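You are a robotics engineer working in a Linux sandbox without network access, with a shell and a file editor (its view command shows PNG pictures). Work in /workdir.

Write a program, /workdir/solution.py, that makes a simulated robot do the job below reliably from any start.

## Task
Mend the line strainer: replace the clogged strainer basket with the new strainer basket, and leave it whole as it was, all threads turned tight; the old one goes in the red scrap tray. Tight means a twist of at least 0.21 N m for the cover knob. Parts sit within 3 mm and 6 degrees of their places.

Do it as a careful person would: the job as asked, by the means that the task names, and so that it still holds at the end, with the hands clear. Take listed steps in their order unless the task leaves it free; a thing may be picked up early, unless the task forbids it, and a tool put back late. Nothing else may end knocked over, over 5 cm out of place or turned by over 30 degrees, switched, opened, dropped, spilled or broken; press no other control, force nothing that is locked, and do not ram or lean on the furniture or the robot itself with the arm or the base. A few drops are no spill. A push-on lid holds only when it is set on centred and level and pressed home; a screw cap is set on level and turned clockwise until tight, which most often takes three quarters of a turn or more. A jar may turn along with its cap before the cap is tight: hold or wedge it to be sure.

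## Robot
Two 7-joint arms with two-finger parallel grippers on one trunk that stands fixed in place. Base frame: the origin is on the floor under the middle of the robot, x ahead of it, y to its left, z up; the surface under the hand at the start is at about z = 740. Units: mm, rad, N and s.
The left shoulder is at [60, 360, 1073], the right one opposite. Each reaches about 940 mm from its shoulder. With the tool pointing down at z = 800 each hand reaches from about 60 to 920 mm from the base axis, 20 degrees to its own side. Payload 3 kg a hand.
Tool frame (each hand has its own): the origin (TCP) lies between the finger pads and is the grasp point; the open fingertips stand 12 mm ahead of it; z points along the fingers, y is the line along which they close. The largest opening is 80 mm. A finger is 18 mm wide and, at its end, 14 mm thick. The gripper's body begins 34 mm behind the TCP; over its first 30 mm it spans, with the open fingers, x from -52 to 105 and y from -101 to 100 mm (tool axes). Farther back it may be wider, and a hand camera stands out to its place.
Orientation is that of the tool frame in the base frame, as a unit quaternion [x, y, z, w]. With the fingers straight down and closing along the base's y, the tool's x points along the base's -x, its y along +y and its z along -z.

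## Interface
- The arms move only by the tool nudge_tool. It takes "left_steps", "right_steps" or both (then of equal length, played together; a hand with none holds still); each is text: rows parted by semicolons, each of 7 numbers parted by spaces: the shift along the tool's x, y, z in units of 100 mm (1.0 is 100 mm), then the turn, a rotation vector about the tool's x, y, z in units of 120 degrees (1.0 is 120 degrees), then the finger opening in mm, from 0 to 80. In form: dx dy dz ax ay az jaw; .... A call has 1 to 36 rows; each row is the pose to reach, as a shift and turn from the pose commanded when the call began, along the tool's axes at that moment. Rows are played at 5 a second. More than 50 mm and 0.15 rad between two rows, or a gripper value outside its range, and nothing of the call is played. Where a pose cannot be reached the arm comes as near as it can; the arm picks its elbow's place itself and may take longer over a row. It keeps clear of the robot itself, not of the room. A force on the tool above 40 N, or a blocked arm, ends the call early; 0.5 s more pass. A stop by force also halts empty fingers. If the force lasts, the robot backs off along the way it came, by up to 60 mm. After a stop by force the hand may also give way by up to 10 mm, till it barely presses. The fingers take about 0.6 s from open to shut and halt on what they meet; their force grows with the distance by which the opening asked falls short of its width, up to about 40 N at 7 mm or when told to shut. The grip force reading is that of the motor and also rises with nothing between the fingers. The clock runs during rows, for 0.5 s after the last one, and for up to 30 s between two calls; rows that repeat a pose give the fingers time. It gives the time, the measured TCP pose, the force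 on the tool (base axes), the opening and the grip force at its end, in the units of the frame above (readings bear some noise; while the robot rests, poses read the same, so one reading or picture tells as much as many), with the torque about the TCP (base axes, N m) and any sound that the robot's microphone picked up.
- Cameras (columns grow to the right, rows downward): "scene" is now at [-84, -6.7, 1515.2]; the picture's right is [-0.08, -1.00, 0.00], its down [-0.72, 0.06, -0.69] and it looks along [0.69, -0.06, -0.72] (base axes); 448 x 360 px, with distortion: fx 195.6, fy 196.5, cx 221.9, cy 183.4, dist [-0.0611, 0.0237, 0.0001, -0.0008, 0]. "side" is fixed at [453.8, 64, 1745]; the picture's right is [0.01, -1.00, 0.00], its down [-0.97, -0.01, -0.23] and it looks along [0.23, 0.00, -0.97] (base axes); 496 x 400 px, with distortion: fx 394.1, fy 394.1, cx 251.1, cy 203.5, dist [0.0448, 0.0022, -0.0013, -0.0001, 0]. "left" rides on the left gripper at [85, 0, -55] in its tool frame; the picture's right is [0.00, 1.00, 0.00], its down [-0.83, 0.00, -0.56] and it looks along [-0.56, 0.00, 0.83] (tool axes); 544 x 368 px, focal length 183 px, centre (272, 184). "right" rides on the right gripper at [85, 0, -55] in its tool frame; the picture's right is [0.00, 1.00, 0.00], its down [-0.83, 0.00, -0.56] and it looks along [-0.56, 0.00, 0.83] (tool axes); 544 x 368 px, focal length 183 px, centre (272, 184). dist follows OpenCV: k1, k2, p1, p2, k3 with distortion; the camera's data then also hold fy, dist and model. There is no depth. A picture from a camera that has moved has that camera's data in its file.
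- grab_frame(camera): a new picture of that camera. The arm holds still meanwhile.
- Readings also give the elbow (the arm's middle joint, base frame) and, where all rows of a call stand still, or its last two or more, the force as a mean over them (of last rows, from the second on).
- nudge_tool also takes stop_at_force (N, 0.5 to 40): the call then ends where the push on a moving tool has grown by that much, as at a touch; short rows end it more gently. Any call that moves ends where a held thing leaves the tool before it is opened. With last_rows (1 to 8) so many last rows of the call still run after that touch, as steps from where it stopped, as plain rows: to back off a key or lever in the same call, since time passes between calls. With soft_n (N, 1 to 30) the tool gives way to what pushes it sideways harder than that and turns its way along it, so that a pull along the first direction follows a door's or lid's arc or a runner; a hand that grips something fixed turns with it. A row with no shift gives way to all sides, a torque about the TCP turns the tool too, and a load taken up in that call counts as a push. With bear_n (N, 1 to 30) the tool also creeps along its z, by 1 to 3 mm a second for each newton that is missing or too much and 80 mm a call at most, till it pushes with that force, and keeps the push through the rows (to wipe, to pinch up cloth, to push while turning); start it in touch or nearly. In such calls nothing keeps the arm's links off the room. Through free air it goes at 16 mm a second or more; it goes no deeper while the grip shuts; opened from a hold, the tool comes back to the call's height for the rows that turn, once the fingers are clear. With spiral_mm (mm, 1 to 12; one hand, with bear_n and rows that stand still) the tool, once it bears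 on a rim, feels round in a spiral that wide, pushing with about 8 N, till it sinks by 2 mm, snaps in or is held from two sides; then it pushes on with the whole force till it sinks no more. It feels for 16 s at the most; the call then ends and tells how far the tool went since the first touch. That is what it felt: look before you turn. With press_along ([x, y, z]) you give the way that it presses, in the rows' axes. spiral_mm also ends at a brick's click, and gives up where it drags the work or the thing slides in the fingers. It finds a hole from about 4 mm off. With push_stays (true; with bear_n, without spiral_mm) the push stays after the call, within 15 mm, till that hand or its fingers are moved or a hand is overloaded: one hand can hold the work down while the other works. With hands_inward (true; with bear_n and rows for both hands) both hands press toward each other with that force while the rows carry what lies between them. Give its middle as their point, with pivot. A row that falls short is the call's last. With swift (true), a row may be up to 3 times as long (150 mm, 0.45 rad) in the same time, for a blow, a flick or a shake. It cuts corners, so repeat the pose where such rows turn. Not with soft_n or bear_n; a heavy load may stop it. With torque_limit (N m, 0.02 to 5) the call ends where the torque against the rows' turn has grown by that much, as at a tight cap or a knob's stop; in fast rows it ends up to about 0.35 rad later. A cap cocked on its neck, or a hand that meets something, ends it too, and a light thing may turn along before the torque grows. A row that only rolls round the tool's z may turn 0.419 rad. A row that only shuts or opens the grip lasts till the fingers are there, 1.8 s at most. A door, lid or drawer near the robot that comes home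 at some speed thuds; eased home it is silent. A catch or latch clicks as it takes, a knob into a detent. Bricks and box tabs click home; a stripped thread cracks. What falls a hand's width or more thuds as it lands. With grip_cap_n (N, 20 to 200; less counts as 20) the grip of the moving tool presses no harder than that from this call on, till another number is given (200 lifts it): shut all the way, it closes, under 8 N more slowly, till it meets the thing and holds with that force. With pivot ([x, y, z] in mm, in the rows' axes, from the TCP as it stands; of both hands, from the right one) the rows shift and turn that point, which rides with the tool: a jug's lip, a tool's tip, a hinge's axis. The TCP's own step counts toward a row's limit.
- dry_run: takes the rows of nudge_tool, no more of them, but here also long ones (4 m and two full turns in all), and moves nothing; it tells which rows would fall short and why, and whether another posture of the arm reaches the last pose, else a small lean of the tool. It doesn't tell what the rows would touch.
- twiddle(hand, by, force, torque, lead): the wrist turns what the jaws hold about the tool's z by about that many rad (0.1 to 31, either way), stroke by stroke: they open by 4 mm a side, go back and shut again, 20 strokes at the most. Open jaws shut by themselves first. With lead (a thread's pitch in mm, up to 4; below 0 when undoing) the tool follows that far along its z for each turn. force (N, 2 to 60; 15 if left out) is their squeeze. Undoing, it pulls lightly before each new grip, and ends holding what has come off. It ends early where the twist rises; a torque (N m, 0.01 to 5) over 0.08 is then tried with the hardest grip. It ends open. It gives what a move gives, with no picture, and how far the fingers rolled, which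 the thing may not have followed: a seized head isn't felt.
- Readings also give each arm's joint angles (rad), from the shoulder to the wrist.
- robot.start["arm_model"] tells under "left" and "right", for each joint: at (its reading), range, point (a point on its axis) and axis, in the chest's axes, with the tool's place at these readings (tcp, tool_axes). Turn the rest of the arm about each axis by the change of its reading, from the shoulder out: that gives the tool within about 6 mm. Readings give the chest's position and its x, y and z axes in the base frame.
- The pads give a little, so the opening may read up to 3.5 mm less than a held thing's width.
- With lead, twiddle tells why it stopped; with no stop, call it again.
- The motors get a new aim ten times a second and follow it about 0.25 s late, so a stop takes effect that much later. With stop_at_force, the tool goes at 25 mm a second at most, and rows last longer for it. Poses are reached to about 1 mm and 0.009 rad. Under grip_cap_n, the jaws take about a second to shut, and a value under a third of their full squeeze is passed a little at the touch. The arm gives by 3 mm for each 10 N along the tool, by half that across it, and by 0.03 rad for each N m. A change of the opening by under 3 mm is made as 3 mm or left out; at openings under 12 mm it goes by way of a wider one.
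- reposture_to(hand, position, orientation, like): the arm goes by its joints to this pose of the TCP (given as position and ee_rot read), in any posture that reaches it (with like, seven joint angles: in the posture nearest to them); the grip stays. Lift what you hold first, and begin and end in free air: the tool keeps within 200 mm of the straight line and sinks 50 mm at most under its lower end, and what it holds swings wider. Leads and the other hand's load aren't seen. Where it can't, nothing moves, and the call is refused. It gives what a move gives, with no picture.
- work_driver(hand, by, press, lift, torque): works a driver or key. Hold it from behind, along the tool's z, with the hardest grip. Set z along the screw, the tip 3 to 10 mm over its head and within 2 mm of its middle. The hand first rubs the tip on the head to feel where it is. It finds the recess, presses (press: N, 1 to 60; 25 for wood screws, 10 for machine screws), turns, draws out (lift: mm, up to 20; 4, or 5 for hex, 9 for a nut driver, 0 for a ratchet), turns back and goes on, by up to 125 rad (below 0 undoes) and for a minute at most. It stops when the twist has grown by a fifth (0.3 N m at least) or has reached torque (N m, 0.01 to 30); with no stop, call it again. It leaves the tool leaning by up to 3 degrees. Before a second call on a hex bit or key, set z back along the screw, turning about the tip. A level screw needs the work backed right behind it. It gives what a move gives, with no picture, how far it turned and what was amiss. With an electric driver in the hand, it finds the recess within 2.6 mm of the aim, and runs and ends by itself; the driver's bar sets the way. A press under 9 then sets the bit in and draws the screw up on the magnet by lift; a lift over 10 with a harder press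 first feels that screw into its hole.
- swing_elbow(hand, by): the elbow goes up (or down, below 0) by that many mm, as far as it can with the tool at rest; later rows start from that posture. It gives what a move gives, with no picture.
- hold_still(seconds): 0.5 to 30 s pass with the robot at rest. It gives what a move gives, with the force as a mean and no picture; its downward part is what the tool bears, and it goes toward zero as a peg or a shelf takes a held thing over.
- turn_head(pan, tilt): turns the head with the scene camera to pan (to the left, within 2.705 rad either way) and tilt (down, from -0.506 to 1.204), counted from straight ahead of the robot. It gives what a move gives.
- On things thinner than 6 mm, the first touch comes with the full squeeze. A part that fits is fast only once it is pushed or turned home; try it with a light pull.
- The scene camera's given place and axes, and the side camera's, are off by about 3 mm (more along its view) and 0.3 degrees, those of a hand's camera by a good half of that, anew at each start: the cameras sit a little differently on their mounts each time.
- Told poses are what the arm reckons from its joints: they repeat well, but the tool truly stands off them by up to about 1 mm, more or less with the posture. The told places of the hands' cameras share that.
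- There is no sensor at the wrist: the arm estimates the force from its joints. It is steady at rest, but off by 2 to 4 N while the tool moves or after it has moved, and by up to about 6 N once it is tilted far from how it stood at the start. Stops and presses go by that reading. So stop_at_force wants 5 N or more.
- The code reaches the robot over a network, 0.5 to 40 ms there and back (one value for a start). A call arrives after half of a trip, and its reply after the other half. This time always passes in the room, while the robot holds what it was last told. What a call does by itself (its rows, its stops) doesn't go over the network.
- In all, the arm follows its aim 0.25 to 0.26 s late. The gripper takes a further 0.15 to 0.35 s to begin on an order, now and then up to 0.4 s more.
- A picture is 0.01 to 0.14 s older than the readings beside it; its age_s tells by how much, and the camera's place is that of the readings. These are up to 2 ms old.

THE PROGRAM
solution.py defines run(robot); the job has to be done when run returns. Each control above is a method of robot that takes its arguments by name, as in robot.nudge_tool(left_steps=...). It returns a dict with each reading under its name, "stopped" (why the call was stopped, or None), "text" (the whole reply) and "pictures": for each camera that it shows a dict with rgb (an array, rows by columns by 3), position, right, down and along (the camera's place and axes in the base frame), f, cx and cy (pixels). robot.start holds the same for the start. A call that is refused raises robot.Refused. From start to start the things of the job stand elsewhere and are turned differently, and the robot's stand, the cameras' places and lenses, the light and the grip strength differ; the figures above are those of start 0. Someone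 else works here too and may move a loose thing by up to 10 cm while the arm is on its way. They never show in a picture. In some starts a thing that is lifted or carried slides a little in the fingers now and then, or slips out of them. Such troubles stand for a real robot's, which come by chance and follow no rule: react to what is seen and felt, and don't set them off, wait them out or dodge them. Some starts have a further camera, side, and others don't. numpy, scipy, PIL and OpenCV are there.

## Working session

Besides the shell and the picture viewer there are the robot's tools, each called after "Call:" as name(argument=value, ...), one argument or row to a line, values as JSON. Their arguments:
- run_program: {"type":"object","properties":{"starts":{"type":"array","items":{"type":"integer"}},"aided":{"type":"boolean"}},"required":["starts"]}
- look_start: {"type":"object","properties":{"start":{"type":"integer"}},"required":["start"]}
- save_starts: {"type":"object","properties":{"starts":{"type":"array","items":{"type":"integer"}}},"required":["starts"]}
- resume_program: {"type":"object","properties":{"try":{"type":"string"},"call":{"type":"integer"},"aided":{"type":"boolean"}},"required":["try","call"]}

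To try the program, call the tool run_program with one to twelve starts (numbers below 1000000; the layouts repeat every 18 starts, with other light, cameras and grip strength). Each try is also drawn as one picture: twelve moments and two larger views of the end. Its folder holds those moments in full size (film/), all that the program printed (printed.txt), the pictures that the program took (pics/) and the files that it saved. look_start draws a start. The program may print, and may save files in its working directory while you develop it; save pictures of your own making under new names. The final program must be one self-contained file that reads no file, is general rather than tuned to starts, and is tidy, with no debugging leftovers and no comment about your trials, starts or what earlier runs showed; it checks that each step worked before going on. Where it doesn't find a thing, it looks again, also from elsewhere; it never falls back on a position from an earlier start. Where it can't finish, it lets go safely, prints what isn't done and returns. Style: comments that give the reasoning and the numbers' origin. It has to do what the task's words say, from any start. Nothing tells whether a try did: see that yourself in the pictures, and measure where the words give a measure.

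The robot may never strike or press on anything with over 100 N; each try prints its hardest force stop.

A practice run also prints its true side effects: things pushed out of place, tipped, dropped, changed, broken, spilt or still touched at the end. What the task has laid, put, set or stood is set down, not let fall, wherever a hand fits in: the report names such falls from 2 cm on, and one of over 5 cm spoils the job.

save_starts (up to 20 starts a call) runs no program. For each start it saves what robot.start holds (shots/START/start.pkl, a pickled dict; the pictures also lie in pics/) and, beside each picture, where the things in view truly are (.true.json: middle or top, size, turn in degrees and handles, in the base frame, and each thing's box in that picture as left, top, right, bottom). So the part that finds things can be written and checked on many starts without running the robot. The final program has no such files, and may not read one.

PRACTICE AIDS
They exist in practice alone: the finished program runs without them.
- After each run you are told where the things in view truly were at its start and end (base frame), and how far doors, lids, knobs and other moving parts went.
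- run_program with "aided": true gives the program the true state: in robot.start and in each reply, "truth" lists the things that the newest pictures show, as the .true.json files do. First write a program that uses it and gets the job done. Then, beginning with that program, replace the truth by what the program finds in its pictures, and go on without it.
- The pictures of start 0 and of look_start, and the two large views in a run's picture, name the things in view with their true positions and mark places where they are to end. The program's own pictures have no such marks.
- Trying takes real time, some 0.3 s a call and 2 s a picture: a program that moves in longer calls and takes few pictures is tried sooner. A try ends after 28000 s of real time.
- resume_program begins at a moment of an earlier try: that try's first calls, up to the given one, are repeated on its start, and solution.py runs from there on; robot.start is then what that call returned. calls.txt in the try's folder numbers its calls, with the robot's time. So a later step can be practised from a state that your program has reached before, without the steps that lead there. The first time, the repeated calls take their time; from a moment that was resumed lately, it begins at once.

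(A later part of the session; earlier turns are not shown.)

```bash
cd /workdir && sed -n 800,1230p solution.py
```

```text
        # With the hand in line with the forearm the wrist would flip over.
        bent = along @ (ahead * math.sin(dip) - UP * math.cos(dip)) > 0.15
        rolled = all(self.rolls[0] <= r <= self.rolls[1] for r in (roll, self.roll_of(pose)))
        # Farther across, it would meet the other arm, which waits 430 mm to its own side.
        free = pose.p[0] > NEAREST and min(pose.p[1] * self.side, wrist[1] * self.side) > -210
        return wrist, 250 < span < 708 and bent and rolled and free

    def reaches(self, pose):
        return self.wrist(pose)[1]

    def skin(self, pose, jaw=None):
        """The surface of wrist, hand and load with the hand at this pose."""
        points = [self.wrist(pose)[0] + WRIST, pose(hand_skin(jaw or self.jaw or self.width))]
        if self.load is not None:
            points.append((pose @ self.load.local)(self.load.shape.skin))
        return np.vstack(points)

    @property
    def width(self):
        return round(float(self.read("grip_width")))

    def play(self, rows, **feel):
        """Play (shift, rotation vector) rows; gives why they were stopped, if they were."""
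        text = "; ".join(" ".join(f"{v:.5f}" for v in (*shift / 100, *spin / (2 * math.pi / 3), self.jaw))
                         for shift, spin in rows)
        try:
            self.readings.update(self.robot.nudge_tool(**{f"{self.name}_steps": text}, **feel))
        except self.robot.Refused as refusal:
            raise Trouble(f"a move was refused: {refusal}")
        if self.load is not None and self.width < self.load.grip.width - 6:
            part, self.load = self.load, None
            part.lose()
            raise Trouble(f"the {part.name} slipped out of the fingers")
        return self.readings["stopped"]

    def follow(self, states, step, rest=2, **feel):
        """Go through these states; the arm lags by 0.25 s, so the last one is repeated."""
        poses = [self.pose_of(state) for state in paced([self.state(self.pose), *states], step)[1:]]
        poses += poses[-1:] * rest
        for first in range(0, len(poses), 36):
            back = self.pose.inverse()
            rows = [(q.p, Rotation.from_matrix(q.R).as_rotvec()) for q in (back @ q for q in poses[first:first + 36])]
            stopped = self.play(rows, **feel)
            if stopped:
                return stopped

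    def go(self, goal, by=(), step=25.0, within=1.2):
        """A move through free air, made good until it ends `within` so many mm. The arm
        sticks within 0.6 mm of its aim, so much less than a millimetre can't be had."""
        for _ in range(4):
            stopped = self.follow([*by, self.state(goal)], step)
            if stopped:
                raise Trouble(f"the {self.name} arm was stopped on its way: {stopped}")
            off, by = goal.inverse() @ self.pose, ()
            miss = length(off.p) + 60 * length(Rotation.from_matrix(off.R).as_rotvec())
            if miss < within:
                return
        if miss > max(3, within):
            self.cramped = True
            raise Trouble(f"the {self.name} arm falls {miss:.0f} mm short")

    @property
    def twisted(self):
        """While the upper arm stands upright, the first and third joints can creep round against each
        other, till the first one's end cuts off the reach. Normally the third stays within 0.9 rad."""
        return abs(self.read("joint angles")[2]) > 1.4

    def unwind(self, goal):
        """Go by the joints, back into the posture that the arm began with. On the way the tool
        may sink by 50 mm, so it first rises that far over the goal, as well as it can."""
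        self.follow([self.state(self.pose.moved(UP * max(5, goal.p[2] + 50 - self.pose.p[2])))], 15)
        self.cramped = False
        try:
            self.readings.update(self.robot.reposture_to(hand=self.name, position=goal.p.tolist(), like=self.first_posture,
                                                         orientation=Rotation.from_matrix(goal.R).as_quat().tolist()))
        except self.robot.Refused as refusal:
            raise Trouble(f"the {self.name} arm can't be unwound: {refusal}")

    def feel(self, goal, force=TOUCH, step=4.0, by=()):
        """Move slowly; tells whether the hand met something."""
        return self.follow([*by, self.state(goal)], step, rest=1, stop_at_force=force) is not None

    def blocked(self, goal, by=()):
        """Move slowly where nothing should be in the way; tells whether something was.
        The error of the force reading alone may stop the hand once, so it takes two stops."""
        return self.feel(goal, step=5, by=by) and self.feel(goal)

    def spin(self, angle, step=0.4, rest=0, rise=0.0, **feel):
        """Rise, then roll about the fingers, anticlockwise from above; gives why it stopped, if it did."""
        count = int(abs(angle) / step) + 1
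        rows = [(-UP * rise, -UP * angle * i / count) for i in range(0 if rise else 1, count + 1)]
        stopped = self.play(rows + rows[-1:] * rest, **feel)
        if stopped and not feel:
            raise Trouble(f"the {self.name} hand was stopped while it turned: {stopped}")
        return stopped

    def open(self, jaw):
        """A stop by force also halts the fingers, so the opening is checked."""
        self.jaw, self.load = jaw, None
        for _ in range(3):
            if abs(self.width - jaw) <= 1.5:
                return
            self.play([STILL])
        if self.width < jaw - 3:
            raise Trouble(f"the {self.name} hand doesn't open")

    def shut_on(self, part, grip):
        self.jaw, part.grip = 0, grip
        for _ in range(2):
            self.play([STILL])
            if abs(self.width - grip.width) <= 3.5:
                return
        if self.width < 3:   # something else was taken for it, so the next match has to be better
            part.sure = min(part.sure + 0.05, SURE + 0.1)
            part.lose()
        raise Trouble(f"the fingers missed the {part.name}")


# ---------------------------------------------------------------------------
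# Looking about and getting about
# ---------------------------------------------------------------------------

FEWEST = 30     # edge samples that a match needs; a knob has 60 in a picture from close by
BERTH = 12.0    # mm kept from everything on the way, and HEADROOM more over it:
HEADROOM = 10.0   # a load can slide about 18 mm in the fingers before it falls
CLOSE = 2.5     # mm kept from everything where the hand grips or lets go
OVERVIEW = TABLE + 250   # from this height a hand's camera sees some 700 mm of the table


class Bench:
    """The arms and the things, and how to find the things and move among them."""

    def __init__(self, robot):
        self.robot, self.readings = robot, dict(robot.start)
        self.arms = [Arm(robot, self.readings, name) for name in ("left", "right")]
        self.active, self.overviews = None, []
        self.snags = []   # (shape, pose) of the places where the fingers met something unknown
        self.housing = Part("housing", housing_shape())
        self.tray = Part("scrap tray", tray_shape())
        self.leaflet = Part("leaflet", leaflet_shape())
        # The tilts besides 0, 90 and 180 are those at which a part lies on two of its rims.
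        self.cover = Part("cover", cover_shape(), False, (0, 116, 180), 40, COVER_GRIPS)
        self.knobs = [Part("knob", knob_shape(), True, (0, 43, 90, 180), 20, KNOB_GRIPS) for _ in range(2)]
        # Only sludge tells the baskets apart: it shows brown over a third or more, bare steel over a fifth at most.
        self.old, self.new = (Part(f"{age} basket", basket_shape(), True, (0, 90), 20, BASKET_GRIPS, brown)
                              for age, brown in (("clogged", (0.2, 1)), ("new", (0, 0.35))))
        self.parts = [self.housing, self.tray, self.leaflet, self.cover, *self.knobs, self.old, self.new]
        # Where the parts go in the housing; a knob first rests on the start of its thread.
        self.studs = [standing([x, 0, KNOB_SEAT + THREAD]) for x in (STUD, -STUD)]
        self.seats = {self.cover: [standing(UP * COVER_SEAT)], self.old: [standing(UP * BASKET_SEAT)],
                      self.new: [standing(UP * BASKET_SEAT)], self.knobs[0]: self.studs, self.knobs[1]: self.studs}

    def ground(self, margin, without=None):
        things = [(part.shape, part.pose) for part in self.parts if part is not without and part.pose]
        return Ground(things + self.snags, margin)

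    def footing(self, sought):
        """Nothing rests on the leaflet's steep face, and a part that falls may knock loose ones away."""
        firm = [(part.shape, part.pose) for part in self.parts if part.pose and not (part.grips and part.base is Room)]
        likes = [part.pose(part.shape.middle) for part in self.parts if part.pose and part.name == sought.name]
        return Footing(self.ground(0, self.leaflet), Ground(firm, 0), likes)

    def above(self, arm, pose):
        """This pose of the hand, raised until hand and load pass over everything."""
        return pose.moved(UP * max(0.0, self.ground(BERTH, arm.load).lift(arm.skin(pose)) + HEADROOM))

    def travel(self, arm, goal, within=1.5, jaw=None):
        """Up, across and down. A load is kept as low as the things on the way allow, so that
        it doesn't fall far if it slips. The other arm is put out of the way first."""
        if self.active is not arm:
            self.active, = (other for other in self.arms if other is not arm)
            self.park(self.active)
            self.active = arm
        if arm.twisted and arm.load is None:
            # Here the upper arm stands upright, so the joints turn back and the hand hardly moves.
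            upright = arm.at(np.r_[arm.shoulder[:2] + [520, 0], OVERVIEW + 10])
            self.fly(arm, upright, within=10)
            with contextlib.suppress(Trouble):   # it can still do most things
                arm.unwind(upright)
        if jaw is not None:
            arm.open(jaw)
        self.fly(arm, goal, within)

    @staticmethod
    def home(arm):
        """In front of its own shoulder and high up, where the other arm doesn't come."""
        return arm.at(np.r_[arm.shoulder[:2] + [390, 70 * arm.side], OVERVIEW + 10])

    def park(self, arm):
        if length(arm.pose.p - self.home(arm).p) > 10:
            self.fly(arm, self.home(arm), within=10)

    def fly(self, arm, goal, within):
        ground = self.ground(BERTH, arm.load)
        path = paced([arm.state(arm.pose), arm.state(goal)], 8)
        need = np.array([state[2] + ground.lift(arm.skin(arm.pose_of(state))) + HEADROOM for state in path])
        need[[0, -1]] = np.maximum(need[[0, -1]], path[[0, -1], 2])
        heights = np.minimum(np.maximum.accumulate(need), np.maximum.accumulate(need[::-1])[::-1])
        if arm.load is None:
            heights[:] = heights.max()
        by = [np.r_[path[k, :2], heights[i:i + 2].max(), path[k, 3:]] for i in range(len(path) - 1) for k in (i, i + 1)]
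        arm.go(goal, by, 35 if arm.load is None else 20, within)

    def look(self, arm):
        picture = self.robot.grab_frame(camera=arm.name)["pictures"][arm.name]
        return View(picture, arm.pose.p, float(arm.read("grip_width")), arm.mount, self.parts)

    def look_from_other_side(self, arm):
        turned = (self.above(arm, arm.pose.spun(angle)) for angle in (math.pi, 2.2, -2.2, 1.2, -1.2))
        self.travel(arm, next(filter(arm.reaches, turned), arm.pose), within=4)
        return self.look(arm)

    def hover(self, point, roll=0.0):
        """Bring a hand over the point, or as near to it as one reaches."""
        arms = [arm for arm in self.arms if arm.load is not None] or self.arms
        for back in range(0, 500, 20):
            for arm in sorted(arms, key=lambda a: length(point - a.shoulder) - 80 * (a is self.active)):
                home = self.home(arm).p
                pose = self.above(arm, arm.at(point + unit((home - point) * FLAT) * back, roll * -arm.side))
                if arm.reaches(pose):
                    self.travel(arm, pose, within=4)
                    if arm.load is None:
                        arm.open(80)   # which gives a free view between the fingers
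                    return arm
        raise Trouble("no arm gets there to look")

    def accept(self, part, match):
        """Take a sure match for the part's pose. Over one of its seats it rides on the housing."""
        if match.share < part.sure or match.found < FEWEST:
            part.doubted = match
            return False
        # If a doubted match proves right, the part is harder to see in this light than thought.
        if part.doubted and part.doubted.pose and length(part.doubted.pose.p - match.pose.p) < 2:
            part.sure = np.clip(0.85 * part.doubted.share, 0.3, part.sure)
        mounted = self.housing.pose and match.pose.tilt < 0.1 and any(
            length((self.housing.pose(seat.p) - match.pose.p) * FLAT) < 4 for seat in self.seats.get(part, ()))
        part.base, part.doubted = self.housing if mounted else Room, None
        part.pose = match.pose
        return True

    def settle(self, part, views):
        """Fit a part that should be about where it is thought to be; else it counts as lost."""
        sought, pose = self.as_seen(part), part.pose
        part.lose()
        leads = scan(sought.shape, [pose.moved(-pose.p)], views, pose.p, 10)
        matches = [sought.refine(start, views, 6) for start in [pose] + [lead[1] for lead in leads]]
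        return self.accept(part, max(matches, key=lambda match: match.merit))

    def examine(self, part, arm, thorough=False):
        """Look at a part from close above it; tells whether it is there."""
        views = [self.look(arm)]
        if thorough or part.pose.tilt > 0.05:
            views.append(self.look_from_other_side(arm))
        if part.base is self.housing and not self.settle(self.housing, views):
            return False
        return self.settle(part, views)

    def viewpoints(self, part):
        """(place to look from, roll, radius to search): round where the part was, then all over."""
        if part.last_seen is not None:
            for roll, radius in ((0, 140), (2.6, 140), (-1.6, 260)):
                yield part.last_seen.p, roll, radius
        for x, y in ((480, 0), (750, 0), (700, 350), (700, -350), (450, 400), (450, -400)):
            for roll in (0, 2.6):
                yield np.array([x, y, 0]), roll, 450

    def find(self, part):
        """Look for a lost part from one place after another, and make sure of it from close by."""
        sought, last, guesses, views = self.as_seen(part), part.last_seen, [], []
        footing, fell = self.footing(part), part.grips and last is not None
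        if fell:
            # It may have sunk straight down, or back into the housing, perhaps not all the way.
            guesses = [last.moved(UP * footing.bearing.lift(last(part.shape.skin)))]
            guesses += [self.housing.pose @ seat.moved(UP * rise) for seat in self.seats[part] for rise in range(-6, 78, 3)]
        for point, roll, radius in self.viewpoints(part):
            views.append(self.look(self.hover(point * FLAT + UP * OVERVIEW, roll)))
            if len(views) < 2:
                continue
            matches = [sought.search(views[-3:], footing, point, radius, guesses)]
            if fell and radius < 200 and matches[0].share < 0.75:
                matches.append(sought.search_propped(views[-3:], footing, last))
            match = max(matches, key=lambda m: m.merit)
            if match.share >= LIKELY and match.found >= FEWEST and self.confirm(part, match.pose, footing, guesses):
                return
        raise Trouble(f"the {part.name} is nowhere to be seen")

    def confirm(self, part, pose, footing, guesses):
        """Look from two sides, 90 mm over it, at what seems to be the lost part."""
        sought, last, middle = self.as_seen(part), part.last_seen, pose(part.shape.middle)
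        arm = self.hover(middle * FLAT + UP * (pose(sought.shape.points)[:, 2].max() + 90))
        views = [self.look(arm), self.look_from_other_side(arm)]
        matches = sought.refine(pose, views, 10), sought.search(views, footing, middle, 0, guesses)
        match = max(matches, key=lambda m: m.merit)
        # Nothing tells the two ends of a part apart, so it is taken to have turned least.
        if last is not None and match.pose.R[:, 0] @ last.R[:, 0] < 0:
            match.pose = match.pose.spun(math.pi)
        return self.accept(part, match)

    def as_seen(self, part):
        """The housing shows together with what is mounted on it."""
        if part is not self.housing:
            return part
        riders = [(other.shape, other.local.p) for other in self.parts if other.base is part]
        return Part(part.name, joined((part.shape, 0), *riders))

    def know(self, *parts):
        """Find those that are lost; first the housing, which the others ride on or lean against."""
        for part in (self.housing, *parts):
            if part.pose is None:
                self.find(part)

    def spot(self, part, sought, views, least=SURE):
        """Look all over the table for a thing that stands upright; tells whether it was found."""
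        middle = sum(view.eye(UP * 400) for view in self.overviews) / 2
        match = sought.search(views, self.footing(part), middle, 450)
        if match.share >= least and match.found >= 40:
            part.pose = standing(match.pose.p * FLAT + UP * TABLE, match.pose.yaw)
        return part.pose is not None

    def survey(self):
        """Find the things in the first pictures of the two hands, or else look about for them."""
        for arm in self.arms:
            view = View(self.robot.start["pictures"][arm.name], arm.pose.p, arm.jaw, MOUNT, self.parts)
            for _ in range(3):
                mount, agreement = calibrate([view])
                if agreement > 0.7:
                    arm.mount = mount
                    break
                view = self.look(arm)
            view.set_mount(arm.mount)
            self.overviews.append(view)
        for part in (self.cover, self.old):
            part.base, part.local = self.housing, self.seats[part][0]
        for knob, stud in zip(self.knobs, self.studs):
            knob.base, knob.local = self.housing, stud.moved(-UP * THREAD)
        self.spot(self.tray, self.tray, self.overviews)
        self.spot(self.housing, self.as_seen(self.housing), self.overviews)
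        # The leaflet is only in the way, so the job can do without one. The fingers and
        # the arms hide much of it, so it takes all cameras, and perhaps the arms parked.
        head = HeadView(self.robot.start["pictures"]["scene"], self.parts)
        if not self.spot(self.leaflet, self.leaflet, [head, *self.overviews], LIKELY):
            for arm in self.arms:
                self.park(arm)
            head = HeadView(self.robot.grab_frame(camera="scene")["pictures"]["scene"], self.parts)
            self.spot(self.leaflet, self.leaflet, [head, *self.overviews, *map(self.look, self.arms)], LIKELY)
        self.spot(self.new, Part(self.new.name, self.new.shape, True), self.overviews)
        self.know(self.tray, self.new)


# ---------------------------------------------------------------------------
# Carrying a part
# ---------------------------------------------------------------------------

ACROSS = np.array([[0.0, 1, 0], [1, 0, 0], [0, 0, -1]])   # fingers down a part's z, closing along its x
SPINS = np.radians(np.arange(0, 360, 15))
SHUT = 2.0       # the opening for a push: fingers that press on each other would count as holding something
MOST_LEAN = 62   # degrees; leaning more, the hand's body is lower than its fingers
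TRIES = 16       # for one step; standing a fallen part up again can take five of them

Plan = collections.namedtuple("Plan", "arm grip grasp base seat")   # grasp: in the part's frame; seat: in the base's


class Planner:
    """Works out the least awkward way to move a part from where it is now."""

    def __init__(self, bench, part):
        self.bench, self.part, self.ground = bench, part, bench.ground(CLOSE, part)
        self.options, self.takings = [], {}
        for slant in np.radians(np.arange(-180, 180, 5)):
            for spin in SPINS:
                axes = turn(UP * spin) @ turn([slant, 0, 0]) @ ACROSS
                hand = Pose(part.pose.p, part.pose.R @ axes)
                if self.hangs(hand, MOST_LEAN):
                    for rank, grip in enumerate(part.grips):
                        grasp = Pose(UP * grip.height - axes[:, 2] * grip.short, axes)
                        self.options.append((4 * length(tilt_of(hand)) + rank, rank, spin, grasp))
        self.options.sort(key=lambda option: option[0])

    @staticmethod
    def hangs(hand, most_lean):
        """The fingers have to close about level, so that the part hangs between them."""
        return abs(hand.R[2, 1]) < 0.25 and -hand.R[2, 2] > math.cos(math.radians(most_lean))

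    def strain(self, arm, hand, jaw):
        """How awkward this pose of the hand is; infinite where the hand has no room, or where the
        arm doesn't reach it or the place 130 mm over it that a basket needs to clear the housing."""
        wrist, allowed = arm.wrist(hand)
        if not (allowed and all(self.ground.lift(arm.skin(pose, jaw)) <= 0 for pose in (hand, drawn_back(hand)))
                and arm.reaches(hand.moved(UP * 130)) and arm.reaches(drawn_back(hand))):
            return math.inf
        return 4 * length(tilt_of(hand)) + 0.4 * abs(arm.roll_of(hand)) + length(wrist - arm.shoulder) / 700

    def taking(self, arm, grip, grasp):
        if (arm, grasp) not in self.takings:
            cost = 0.2 * (arm is not self.bench.active) + self.strain(arm, self.part.pose @ grasp, grip.jaw)
            self.takings[arm, grasp] = cost if cost < math.inf and self.part.admits(grasp, grip.jaw) else math.inf
        return self.takings[arm, grasp]

    def carry(self, base, seats, most_lean=MOST_LEAN):
        """How to take the part and to put it on one of the seats, or None."""
        best, least = None, math.inf
        for bound, rank, spin, grasp in self.options:
            grip = self.part.grips[rank]
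            for arm in self.bench.arms if bound < least and self.hangs(self.part.pose @ grasp, most_lean) else ():
                cost = rank + self.taking(arm, grip, grasp)
                for seat in seats if cost < least else ():
                    seat = seat.spun(-spin) if self.part.is_round else seat
                    hand = base.pose @ seat @ grasp
                    if self.hangs(hand, most_lean) and cost + 4 * length(tilt_of(hand)) + 0.4 * abs(arm.roll_of(hand)) < least:
                        total = cost + self.strain(arm, hand, grip.jaw)
                        if total < least:
                            best, least = Plan(arm, grip, grasp, base, seat), total
        return best

    def trouble_at(self, p):
        """How far a place is from being handy: 200 mm from the housing's middle leave room for the
        hand's width, and up to 760 mm from a shoulder the hand reaches the table at any roll."""
        reach = min(length((p - arm.shoulder) * FLAT) for arm in self.bench.arms)
        return max(0, 200 - length((p - self.bench.housing.pose.p) * FLAT)) + 2 * max(0, reach - 760)

    def push(self):
        """How to push the part to a handier place with the shut fingers: the arm, and the hand's first
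        and last pose; or None. Along or across its axis a round thing goes about the way that it is pushed."""
        pose, shape = self.part.pose, self.part.shape
        middle, bare, full = pose(shape.middle), self.bench.ground(0, self.part), self.bench.ground(CLOSE + 2)
        ahead = unit(np.cross(UP, pose.R[:, 2]) if abs(pose.R[2, 2]) < 0.95 else pose.R[:, 0] * FLAT)
        steps, strokes = np.arange(0, 101, 4)[:, None], []
        for way in (turn(UP * math.pi / 2 * k) @ ahead for k in range(4)):
            lifts = bare.lifts(pose(shape.skin), steps * way)
            strokes += [(way, far) for far in (32, 64, 100) if lifts[:far // 4 + 1].max() < max(lifts[0], 0) + 5]
        leans = np.vstack([ring(lean, 0, n=12 if lean else 1) for lean in np.radians([0, 12, 24, 36])])
```

```bash
cd /workdir && sed -n 1230,1664p solution.py
```

```text
        leans = np.vstack([ring(lean, 0, n=12 if lean else 1) for lean in np.radians([0, 12, 24, 36])])
        for way, far in sorted(strokes, key=lambda stroke: self.trouble_at(middle + stroke[0] * stroke[1])):
            for axes in (turn(lean) @ turn(UP * spin) @ DOWN for lean in leans for spin in SPINS):
                hand = Pose(middle - 9 * axes[:, 2], axes)   # the fingertips 2 mm under the part's middle
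                for arm in (arm for arm in self.bench.arms if arm.reaches(hand)):
                    skin = arm.skin(hand, SHUT)
                    behind = steps[full.lifts(skin, -steps * way) <= 0, 0]
                    if len(behind) and self.ground.lifts(skin, (steps[steps[:, 0] <= far] - behind[0]) * way).max() <= 0:
                        ends = hand.moved(-behind[0] * way), hand.moved((far - behind[0]) * way)
                        if all(arm.reaches(end.moved(UP * rise)) for end in ends for rise in (0, 100)):
                            return arm, *ends
        return None


class Carrier(Bench):
    """Takes a part from where it is to where it belongs, whatever happens on the way."""

    def way(self, end):
        """A basket's way from the housing to this place. One that falls on the housing topples the way
        that it was going or coming, and behind the housing no hand would reach it. So it
        rises and sinks at the housing's near corner, and goes the rest of the way low."""
        housing = self.housing.pose.p
        corner = housing + [-100, math.copysign(150, end[1] - housing[1]), 0]
        return np.array([housing, corner, end] if end[0] > housing[0] - 60 else [housing, end])

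    def spots(self, part, gap, toward):
        """Places on the robot's side of the housing with `gap` mm of bare table all round
        the part, off the ways that the baskets take; those nearest to `toward` come first."""
        housing = self.housing.pose.p
        taken = [other.pose(other.shape.skin) for other in self.parts if other is not part and other.pose]
        ways = [self.way(end.pose.p) for end in (self.tray, self.new) if end is not part and end.pose]
        taken += [np.linspace(way[:-1], way[1:], 20).reshape(-1, 3) for way in ways]
        tree = cKDTree(np.vstack(taken)[:, :2])
        foot = standing([0, 0, 0], self.housing.pose.yaw)(part.shape.points * FLAT)
        places = box(np.arange(-240, 1, 20), np.arange(-440, 441, 20), (0,)) + housing * FLAT + UP * TABLE
        room = np.array([tree.query((foot + p)[:, :2])[0].min() for p in places])

        def bare(p):
            corners = p + ring(part.shape.size / 2 + gap / 2, 0, n=12)
            return any(view.shows(corners, part.shape).all() and view.clutter(corners) < 20 for view in self.overviews)

        return sorted(places[room >= min(gap, room.max())], key=lambda p: length(p - toward) + 100 * (not bare(p)))

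    def route(self, part, base, seat):
        """The next carry toward the seat (with none: toward a free spot on the table). A part that
        lies is first set on its foot: a hand that takes it leaning one way and puts it down leaning
        the other way turns it by up to 90 degrees. Failing that, it is laid out more handily."""
        if seat is None:
            yaw = part.pose.yaw if part.pose.tilt < 0.3 else self.housing.pose.yaw
            seat = standing(self.spots(part, 45, part.pose.p)[0], yaw)
        seats = [seat.spun(spin) for spin in SPINS] if part.is_round else [seat]
        if base is self.tray and part.pose.tilt > 0.6:   # scrap may lie
            seats += [part.rest(tilt, yaw).moved(seat.p) for tilt in (90, -90) for yaw in (0, math.pi)]
        planner = Planner(self, part)
        plan = planner.carry(base, seats, most_lean=38)
        if plan is not None:
            return plan
        # Best is a spot near the seat; else one that both hands reach, for the other one to go on from.
        groups = [self.spots(part, gap, (base.pose @ seat).p) for gap in (70, 110, 150, 45)]
        shared = [[p for p in group if all(arm.reaches(arm.at(p)) for arm in self.arms)] for group in groups]
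        onward = [group[0] for group in groups[:3] + shared if group]
        # Half way out, in front of its shoulder, a hand leans most freely.
        handy = [self.spots(part, 110, arm.shoulder + [520, -40 * arm.side, 0])[0] for arm in self.arms]
        for tilt in [*range(0, part.steady + 1, 10)] + [t + more for t in part.tilts if 80 < t < 180 for more in (0, 10)]:
            for spot in onward + handy if tilt <= part.steady else handy:
                # Its x lies along the arm, for a hand leans far to the sides, but not toward the arm's reach.
                ahead = min(self.arms, key=lambda arm: length(spot - arm.shoulder)).bearing(spot)
                yaws = ahead + (SPINS if tilt <= part.steady else np.array([0, math.pi]))
                plan = planner.carry(Room, [part.rest(t, yaw).moved(spot) for t in {tilt, -tilt} for yaw in yaws])
                if plan is not None:
                    return plan
        return None

    def nudge(self, part):
        """Push a part that no hand can take where it lies; afterwards it has to be looked for."""
        push = Planner(self, part).push() if part.base is not self.housing else None
        self.snags.clear()
        if push is not None:
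            arm, start, end = push
            self.travel(arm, self.above(arm, start), jaw=SHUT)
            if not arm.blocked(start):
                arm.feel(end)
            arm.go(arm.pose.moved(unit(start.p - end.p) * 4), within=4)
        part.lose()

    def take(self, part, base, seat):
        """Go over the part, see where it is by now, grip it and draw it out of where it sits."""
        for _ in range(4):
            self.know(base, part)
            plan = self.route(part, base, seat)
            if plan is None:
                self.nudge(part)
                raise Trouble(f"no hand could take the {part.name} where it lay")
            arm, hand = plan.arm, part.pose @ plan.grasp
            self.travel(arm, self.above(arm, drawn_back(hand)), jaw=plan.grip.jaw)
            if self.examine(part, arm) and length((part.pose @ plan.grasp).p - hand.p) < 5:
                break
        else:
            raise Trouble(f"the {part.name} isn't where it was seen")
        self.reach_down(arm, part.pose @ plan.grasp)
        self.snags.clear()
        arm.shut_on(part, plan.grip)
        # Closing, the fingers bring the part to their middle and square it between the pads.
        local = arm.pose.inverse() @ part.pose
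        pinch, axis = local(plan.grasp.p), local.R[:, 2]
        square = turn(np.cross(axis, unit(axis * [1, 0, 1])))
        # A basket that has come down with its rim under a lug is first drawn out to the side.
        loose = part in (self.old, self.new) and part.base is Room
        shifts = np.vstack([np.zeros(3)] + [ring(radius, 0, n=12) for radius in (8, 16) if loose])
        depths = self.ground(CLOSE, part).lifts(part.pose(part.shape.skin), shifts)
        best = np.argmin(depths + np.linalg.norm(shifts, axis=1) / 2)
        aside = arm.pose.moved(shifts[best] + UP * 2)
        part.base, arm.load = arm, part
        part.local = Pose(pinch * [1, 0, 1], square) @ local.moved(-pinch)
        # The cover weighs 3.5 N and a basket rubs; a knob that is still fast mustn't tip the housing.
        # A stop after the part has risen may be the force reading's error, so then it takes two.
        force, clear = TOUCH if part in self.knobs else 2 * TOUCH, aside.moved(UP * (depths[best] + 8))
        if arm.feel(clear, force, 5, [arm.state(aside)]) and (arm.pose.p[2] < aside.p[2] + 3 or arm.feel(clear, force)):
            raise Trouble(f"the {part.name} doesn't come free")
        return plan

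    def reach_down(self, arm, hand):
        """Straight down, and the last of the way along the fingers."""
        self.travel(arm, self.above(arm, drawn_back(hand)), within=1.2)
        if not arm.blocked(hand, by=[arm.state(drawn_back(hand))]):
            arm.go(hand)
        elif length(arm.pose.p - hand.p) > 4:   # nearer than that, the pads still get hold
            self.snags.append((Shape([(pad, None, 0) for pad in finger_outlines(arm.jaw)[::2]]), hand))
            raise Trouble("the fingers met something on their way down")

    def check_grip(self, arm, view):
        """See how the load sits in the fingers: it may have slid down, swung or twisted."""
        part, pose = arm.load, arm.load.pose
        start = max((pose.moved(-UP * slide) for slide in range(-4, 21)), key=lambda q: evidence(part.shape, q, [view]))
        closing = unit(view.tool.R[:, 1] * FLAT)
        frame = Pose(view.tool.p, np.column_stack([np.cross(closing, UP), closing, UP]))
        for freedom, reaches in (((0.3, 0.2, 3, 0.005, 0.05, 0.05), (4, 3, 2, 1.5, 1.5)),
                                 ((3, 1, 5, 0.03, 0.3, 0.2), (14, 14, 10, 7, 5, 3, 2, 1.5))):
            match = fit(part.shape, start, [view], np.multiply(freedom, [1, 1, 1, 1, 1, not part.is_round]), reaches, frame)
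            if match.share >= SURE:
                part.pose = view.held[part] = match.pose
                return
        raise Trouble(f"the {part.name} can't be made out in the fingers")

    def put(self, arm, base, seat):
        """Carry the load over its seat, see where both are, and lower it by feel until it bears."""
        part = arm.load

        def hand(rise=0.0):
            return (base.pose @ seat @ part.local.inverse()).moved(UP * rise)

        def gap():
            return arm.pose.p[2] - hand().p[2]

        for _ in range(4):
            self.know(base)
            aim = hand()
            self.travel(arm, self.above(arm, aim), within=2.5)
            view = self.look(arm)
            self.check_grip(arm, view)
            if base is not Room and (not self.settle(base, [view]) or length((hand().p - aim.p) * FLAT) > 6):
                continue
            depth = self.ground(CLOSE, part).lift((base.pose @ seat)(part.shape.skin))
            met = arm.feel(hand(depth + 1), step=5)
            if not met:
                if base is self.housing:
                    arm.go(hand(depth + 1), within=0.9)
                met = arm.feel(hand(-20), step=3)
            if gap() > 3:   # it may have slid on the way down
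                self.check_grip(arm, self.look(arm))
            if gap() > 6 and base is self.housing and length((arm.pose.p - hand().p) * FLAT) < 2:
                arm.play([STILL] * 3, bear_n=8, spiral_mm=3)
                met = arm.feel(arm.pose.moved(-UP * (gap() + 8)), step=3)
            # The last 6 mm of a stud hold a knob a little; let go, it sinks by itself.
            if met and gap() <= 6:
                return self.let_go(arm, base, seat)
            arm.feel(arm.pose.moved(UP * max(10, depth + 10 - gap())), 2 * TOUCH, step=5)
        raise Trouble(f"the {part.name} doesn't go into its place")

    def let_go(self, arm, base, seat):
        part = arm.load
        arm.open(part.grip.jaw)
        part.base, part.local = base, seat
        back = drawn_back(arm.pose)
        arm.go(self.above(arm, back), [arm.state(back)], step=15, within=4)

    def recover(self, arm):
        """After a mishap: set down what is held, open the hand and raise it."""
        part = arm.load
        if part is not None:
            try:
                if self.housing.pose and self.ground(0, part).lift(part.pose(part.shape.skin)) < -3:   # it hangs free
                    spot = self.spots(part, 45, part.pose.p)[0]
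                    self.put(arm, Room, part.laid(part.pose.R).moved(spot))
            except Trouble as trouble:
                print("While setting it aside:", trouble)
            if arm.load is not None:
                arm.feel(arm.pose.moved(UP * (TABLE - arm.pose.p[2])))
                arm.open(part.grip.jaw)
            part.lose()
        elif arm.jaw == 0 and arm.width > 3:
            arm.open(min(80, arm.width + 8))
        if arm.cramped:
            arm.unwind(self.home(arm))
        else:
            arm.go(arm.pose.moved(UP * max(20, OVERVIEW - 60 - arm.pose.p[2])), step=15, within=15)
        self.readings.update(self.robot.hold_still(seconds=2))   # what has fallen comes to rest

    def retry(self, step, *arguments):
        """Do a step until it tells that it has worked."""
        mishap = False
        for _ in range(TRIES):
            try:
                if mishap and self.active is not None:
                    self.recover(self.active)
                mishap = False
                if step(*arguments):
                    return
            except Trouble as trouble:
                print("Trying again:", trouble)
                mishap = True
        raise Trouble(f"it didn't work in {TRIES} tries")

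    def round_the_corner(self, plan):
        """Take a basket that enters or leaves the housing to where its way bends, if it does."""
        arm, foot = plan.arm, plan.arm.load.pose.p
        near, far = sorted((foot, plan.base.pose(plan.seat.p)), key=lambda p: length((p - self.housing.pose.p) * FLAT))
        for corner in self.way(far)[1:-1] if length((near - self.housing.pose.p) * FLAT) < 10 else ():
            # A hand that leans outward for a far place may have to lean sideways at a near one.
            hands = (self.above(arm, standing(corner, yaw) @ arm.pose.moved(-foot)) for yaw in (0, -0.5, 0.5, -1.1, 1.1))
            self.travel(arm, next(filter(arm.reaches, hands), arm.pose), within=5)

    def carry(self, part, base=Room, seat=None):
        """One carry toward the seat; tells whether the part is then seen to be there."""
        plan = self.take(part, base, seat)
        if part in (self.old, self.new):
            self.round_the_corner(plan)
        self.put(plan.arm, plan.base, plan.seat)
        if plan.base is Room and plan.seat.tilt > 0.05:
            part.lose()   # left to settle or to roll; it has to be looked for afresh
            return False
        if plan.base is not base or not self.examine(part, plan.arm):
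            return False
        if base is not self.housing:
            return base is Room or self.in_tray(part)
        if self.sits(part, seat):
            part.local = plan.seat   # which holds it more closely than one picture tells
            return True
        return False

    def sits(self, part, seat):
        """The task allows 3 mm and 6 degrees; the seats leave the parts less play than that."""
        if part.base is not self.housing or part.pose.tilt > 0.05:
            return False
        off = part.local.p - seat.p
        return length(off * FLAT) < 2.5 and off[2] < 2.5

    def in_tray(self, part):
        corners = self.tray.pose.local(part.pose(part.shape.points))
        return (abs(corners[:, :2]) < [70, 60]).all() and corners[:, 2].min() < TRAY_FLOOR + 4


# ---------------------------------------------------------------------------
# The job
# ---------------------------------------------------------------------------

TURN_GRIP = Grip(13.7, 31, 39)   # deep enough to pass on 0.5 N m, with the fingertips 1.7 mm over the cover
TIGHT = 0.21       # N m, from the task
SHOVE = 10.0       # N; a sound stroke meets up to 8 from the side, and at 10 the housing begins to slide

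Stroke = collections.namedtuple("Stroke", "angle resisted pushed")


class Job(Carrier):
    def grasp_knob(self, knob):
        """Centre an open hand on a knob that sits on its stud; gives the arm."""
        for _ in range(4):
            self.know(knob)
            thought = knob.pose.p
            # Changing hands takes time, so the one at work goes on if it reaches well.
            arm = min(self.arms, key=lambda a: length(thought - a.shoulder)
                      - 40 * (a is self.active and a.reaches(a.at(thought + UP * 100))))
            self.travel(arm, self.above(arm, arm.at(thought + UP * TURN_GRIP.height)), within=2.5, jaw=TURN_GRIP.jaw)
            if self.examine(knob, arm, thorough=True) and length(knob.pose.p - thought) < 8:
                hand = arm.at(knob.pose.p + UP * TURN_GRIP.height, arm.roll_of(arm.pose))
                arm.go(hand.moved(UP * (arm.pose.p[2] - hand.p[2])))
                if arm.blocked(hand.moved(UP * 3)):
                    raise Trouble("the fingers met something on their way down")
                return arm
        raise Trouble("the knob isn't where it was seen")

    def regrip(self, arm, knob, roll):
        """Open a little, roll back 7 mm higher (else the fingers graze the cover's boss) and shut again.
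        Gives the torque readings meanwhile: they show the reading's zero, which is up to 0.15 N m off."""
        arm.open(TURN_GRIP.jaw)
        zeros = [arm.read("torque")[2]]
        arm.spin(roll - arm.roll_of(arm.pose), rest=1, rise=7)
        arm.go(arm.at(knob.pose.p + UP * TURN_GRIP.height, roll))
        zeros.append(arm.read("torque")[2])
        arm.shut_on(knob, TURN_GRIP)
        return zeros + [arm.read("torque")[2]]

    def stroke(self, arm, knob, to, **how):
        """Turn the gripped knob until the hand has this roll. Gives the angle, and whether a rising
        twist or a push from the side stopped it. A knob that pushes is walking out between the
        fingers and would take the housing along; the hand then has to be centred on it anew."""
        before = arm.roll_of(arm.pose)
        stopped = arm.spin(to - before, **how) or ""
        if arm.width < TURN_GRIP.width - 6:
            raise Trouble("the knob slipped out of the fingers")
        angle = arm.roll_of(arm.pose) - before
        height = np.clip(knob.local.p[2] + angle / (2 * math.pi), KNOB_SEAT, KNOB_SEAT + THREAD)
        knob.local = standing(knob.local.p * FLAT + UP * height)
        return Stroke(abs(angle), "torque" in stopped, bool(stopped) and "torque" not in stopped)

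    def height_after(self, arm, knob):
        """Let go of the knob and see from two sides how high it stands over its seat (to 1.5 mm)."""
        arm.open(TURN_GRIP.jaw)
        arm.go(self.above(arm, arm.pose), step=15, within=4)
        if not self.examine(knob, arm, thorough=True):
            raise Trouble("the knob can't be made out")
        return knob.pose.p[2] - TABLE - KNOB_SEAT

    def unscrew(self, knob):
        """Turn the knob by what is left of its thread and a third of a turn more. Its height tells
        that only roughly: all, half or none. The pull that follows shows whether it was enough."""
        arm = self.grasp_knob(knob)
        turns = THREAD / 2 * np.clip(round(2 * (KNOB_SEAT + THREAD - knob.local.p[2]) / THREAD), 0, 2)
        left = (turns + 1 / 3) * 2 * math.pi
        for _ in range(16):
            self.regrip(arm, knob, arm.rolls[0])
            stroke = self.stroke(arm, knob, min(arm.rolls[1], arm.rolls[0] + left), stop_at_force=SHOVE)
            left -= stroke.angle
            if left < 0.4:
                break
            if stroke.pushed:
                arm = self.grasp_knob(knob)
        return self.height_after(arm, knob) > THREAD / 2

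    def twist(self, arm, knob, zero):
        """Turn on in small steps and read the torque. The reading wanders by 0.09 N m within a few
        steps, so when four of them are that much over what is asked, nine more follow: they add
        0.2 N m, or end with the fingers slipping at about 0.5, which the thread bears. Gives the
        mean of all thirteen if it is enough; None also if the knob is free or the wrist at its end."""
        def step():
            self.stroke(arm, knob, arm.roll_of(arm.pose) - 0.04, rest=1)
            return arm.read("torque")[2] - zero

        torques = []
        while len(torques) < 20 and arm.roll_of(arm.pose) > arm.rolls[0] + 0.05:
            torques.append(step())
            if len(torques) >= 4 and np.mean(torques[-4:]) > TIGHT + 0.09:
                if arm.roll_of(arm.pose) < arm.rolls[0] + 0.4:
                    self.regrip(arm, knob, arm.rolls[1])
                mean = np.mean(torques[-4:] + [step() for _ in range(9)])
                return mean if mean > TIGHT + 0.04 else None
            if len(torques) >= 5 and np.mean(torques[-5:]) < 0.05:
                break
        return None

    def tighten(self, knob):
        """Screw the knob down, slowly for the last turn, until the twist rises and is measured."""
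        arm, torque, zeros = self.grasp_knob(knob), None, []
        for _ in range(16):
            zeros += self.regrip(arm, knob, arm.rolls[1])
            near = knob.local.p[2] < KNOB_SEAT + 1.8
            torque = self.twist(arm, knob, np.mean(zeros)) if near else None
            if not torque:
                # A torque limit under 0.25 N m is set off by the noise alone.
                stroke = self.stroke(arm, knob, arm.rolls[0], step=0.16 if near else 0.4,
                                     torque_limit=0.3, stop_at_force=SHOVE)
                if stroke.pushed:
                    arm, zeros = self.grasp_knob(knob), []
                elif stroke.resisted:
                    torque = self.twist(arm, knob, np.mean(zeros))
            if torque:
                break
        if self.height_after(arm, knob) > THREAD / 2:   # the thread hasn't caught, or has caught askew
            self.retry(self.take_off, knob)
            return False
        if torque:
            print(f"A knob is tight at {torque:.2f} N m.")
        return bool(torque)

    def take_off(self, knob):
        self.know(knob)
        if knob.base is self.housing and not self.unscrew(knob):
            return False
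        return self.carry(knob)

    def fasten(self, knob, stud):
        self.know(knob)
        return (self.sits(knob, stud) or self.carry(knob, self.housing, stud)) and self.tighten(knob)

    def scrap_is_in_tray(self):
        """A last look, since somebody else works here too."""
        views = [self.look(self.hover(self.old.pose.p * FLAT + UP * (OVERVIEW - 60)))] if self.old.pose else []
        if views and self.settle(self.tray, views) and self.settle(self.old, views) and self.in_tray(self.old):
            return True
        return self.carry(self.old, self.tray, standing(UP * TRAY_FLOOR))

    def steps(self):
        housing, (first, second) = self.housing, self.knobs
        return [("take off the first knob", self.take_off, first),
                ("take off the second knob", self.take_off, second),
                ("take off the cover", self.carry, self.cover),
                ("put the clogged basket in the scrap tray", self.carry, self.old, self.tray, standing(UP * TRAY_FLOOR)),
                ("put the new basket in the housing", self.carry, self.new, housing, self.seats[self.new][0]),
                ("put the cover back", self.carry, self.cover, housing, self.seats[self.cover][0]),
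                ("screw the second knob tight", self.fasten, second, self.studs[1]),
                ("screw the first knob tight", self.fasten, first, self.studs[0]),
                ("see that the clogged basket is still in the tray", self.scrap_is_in_tray)]

    def clear_hands(self):
        for arm in self.arms:
            try:
                if arm.load is not None or arm.jaw == 0 or arm.cramped:
                    self.active = arm
                    self.recover(arm)
                self.park(arm)
            except Exception as trouble:
                print(f"The {arm.name} hand may not be clear:", trouble)


def run(robot):
    job = Job(robot)
    left = job.steps()
    try:
        job.survey()
        while left:
            job.retry(*left[0][1:])
            print("Done:", left.pop(0)[0])
    except Exception as trouble:   # whatever it is, the hands must still let go and get clear
        print(f"Giving up: {trouble}. Not done: " + "; ".join(step[0] for step in left) + ".")
    job.clear_hands()
```

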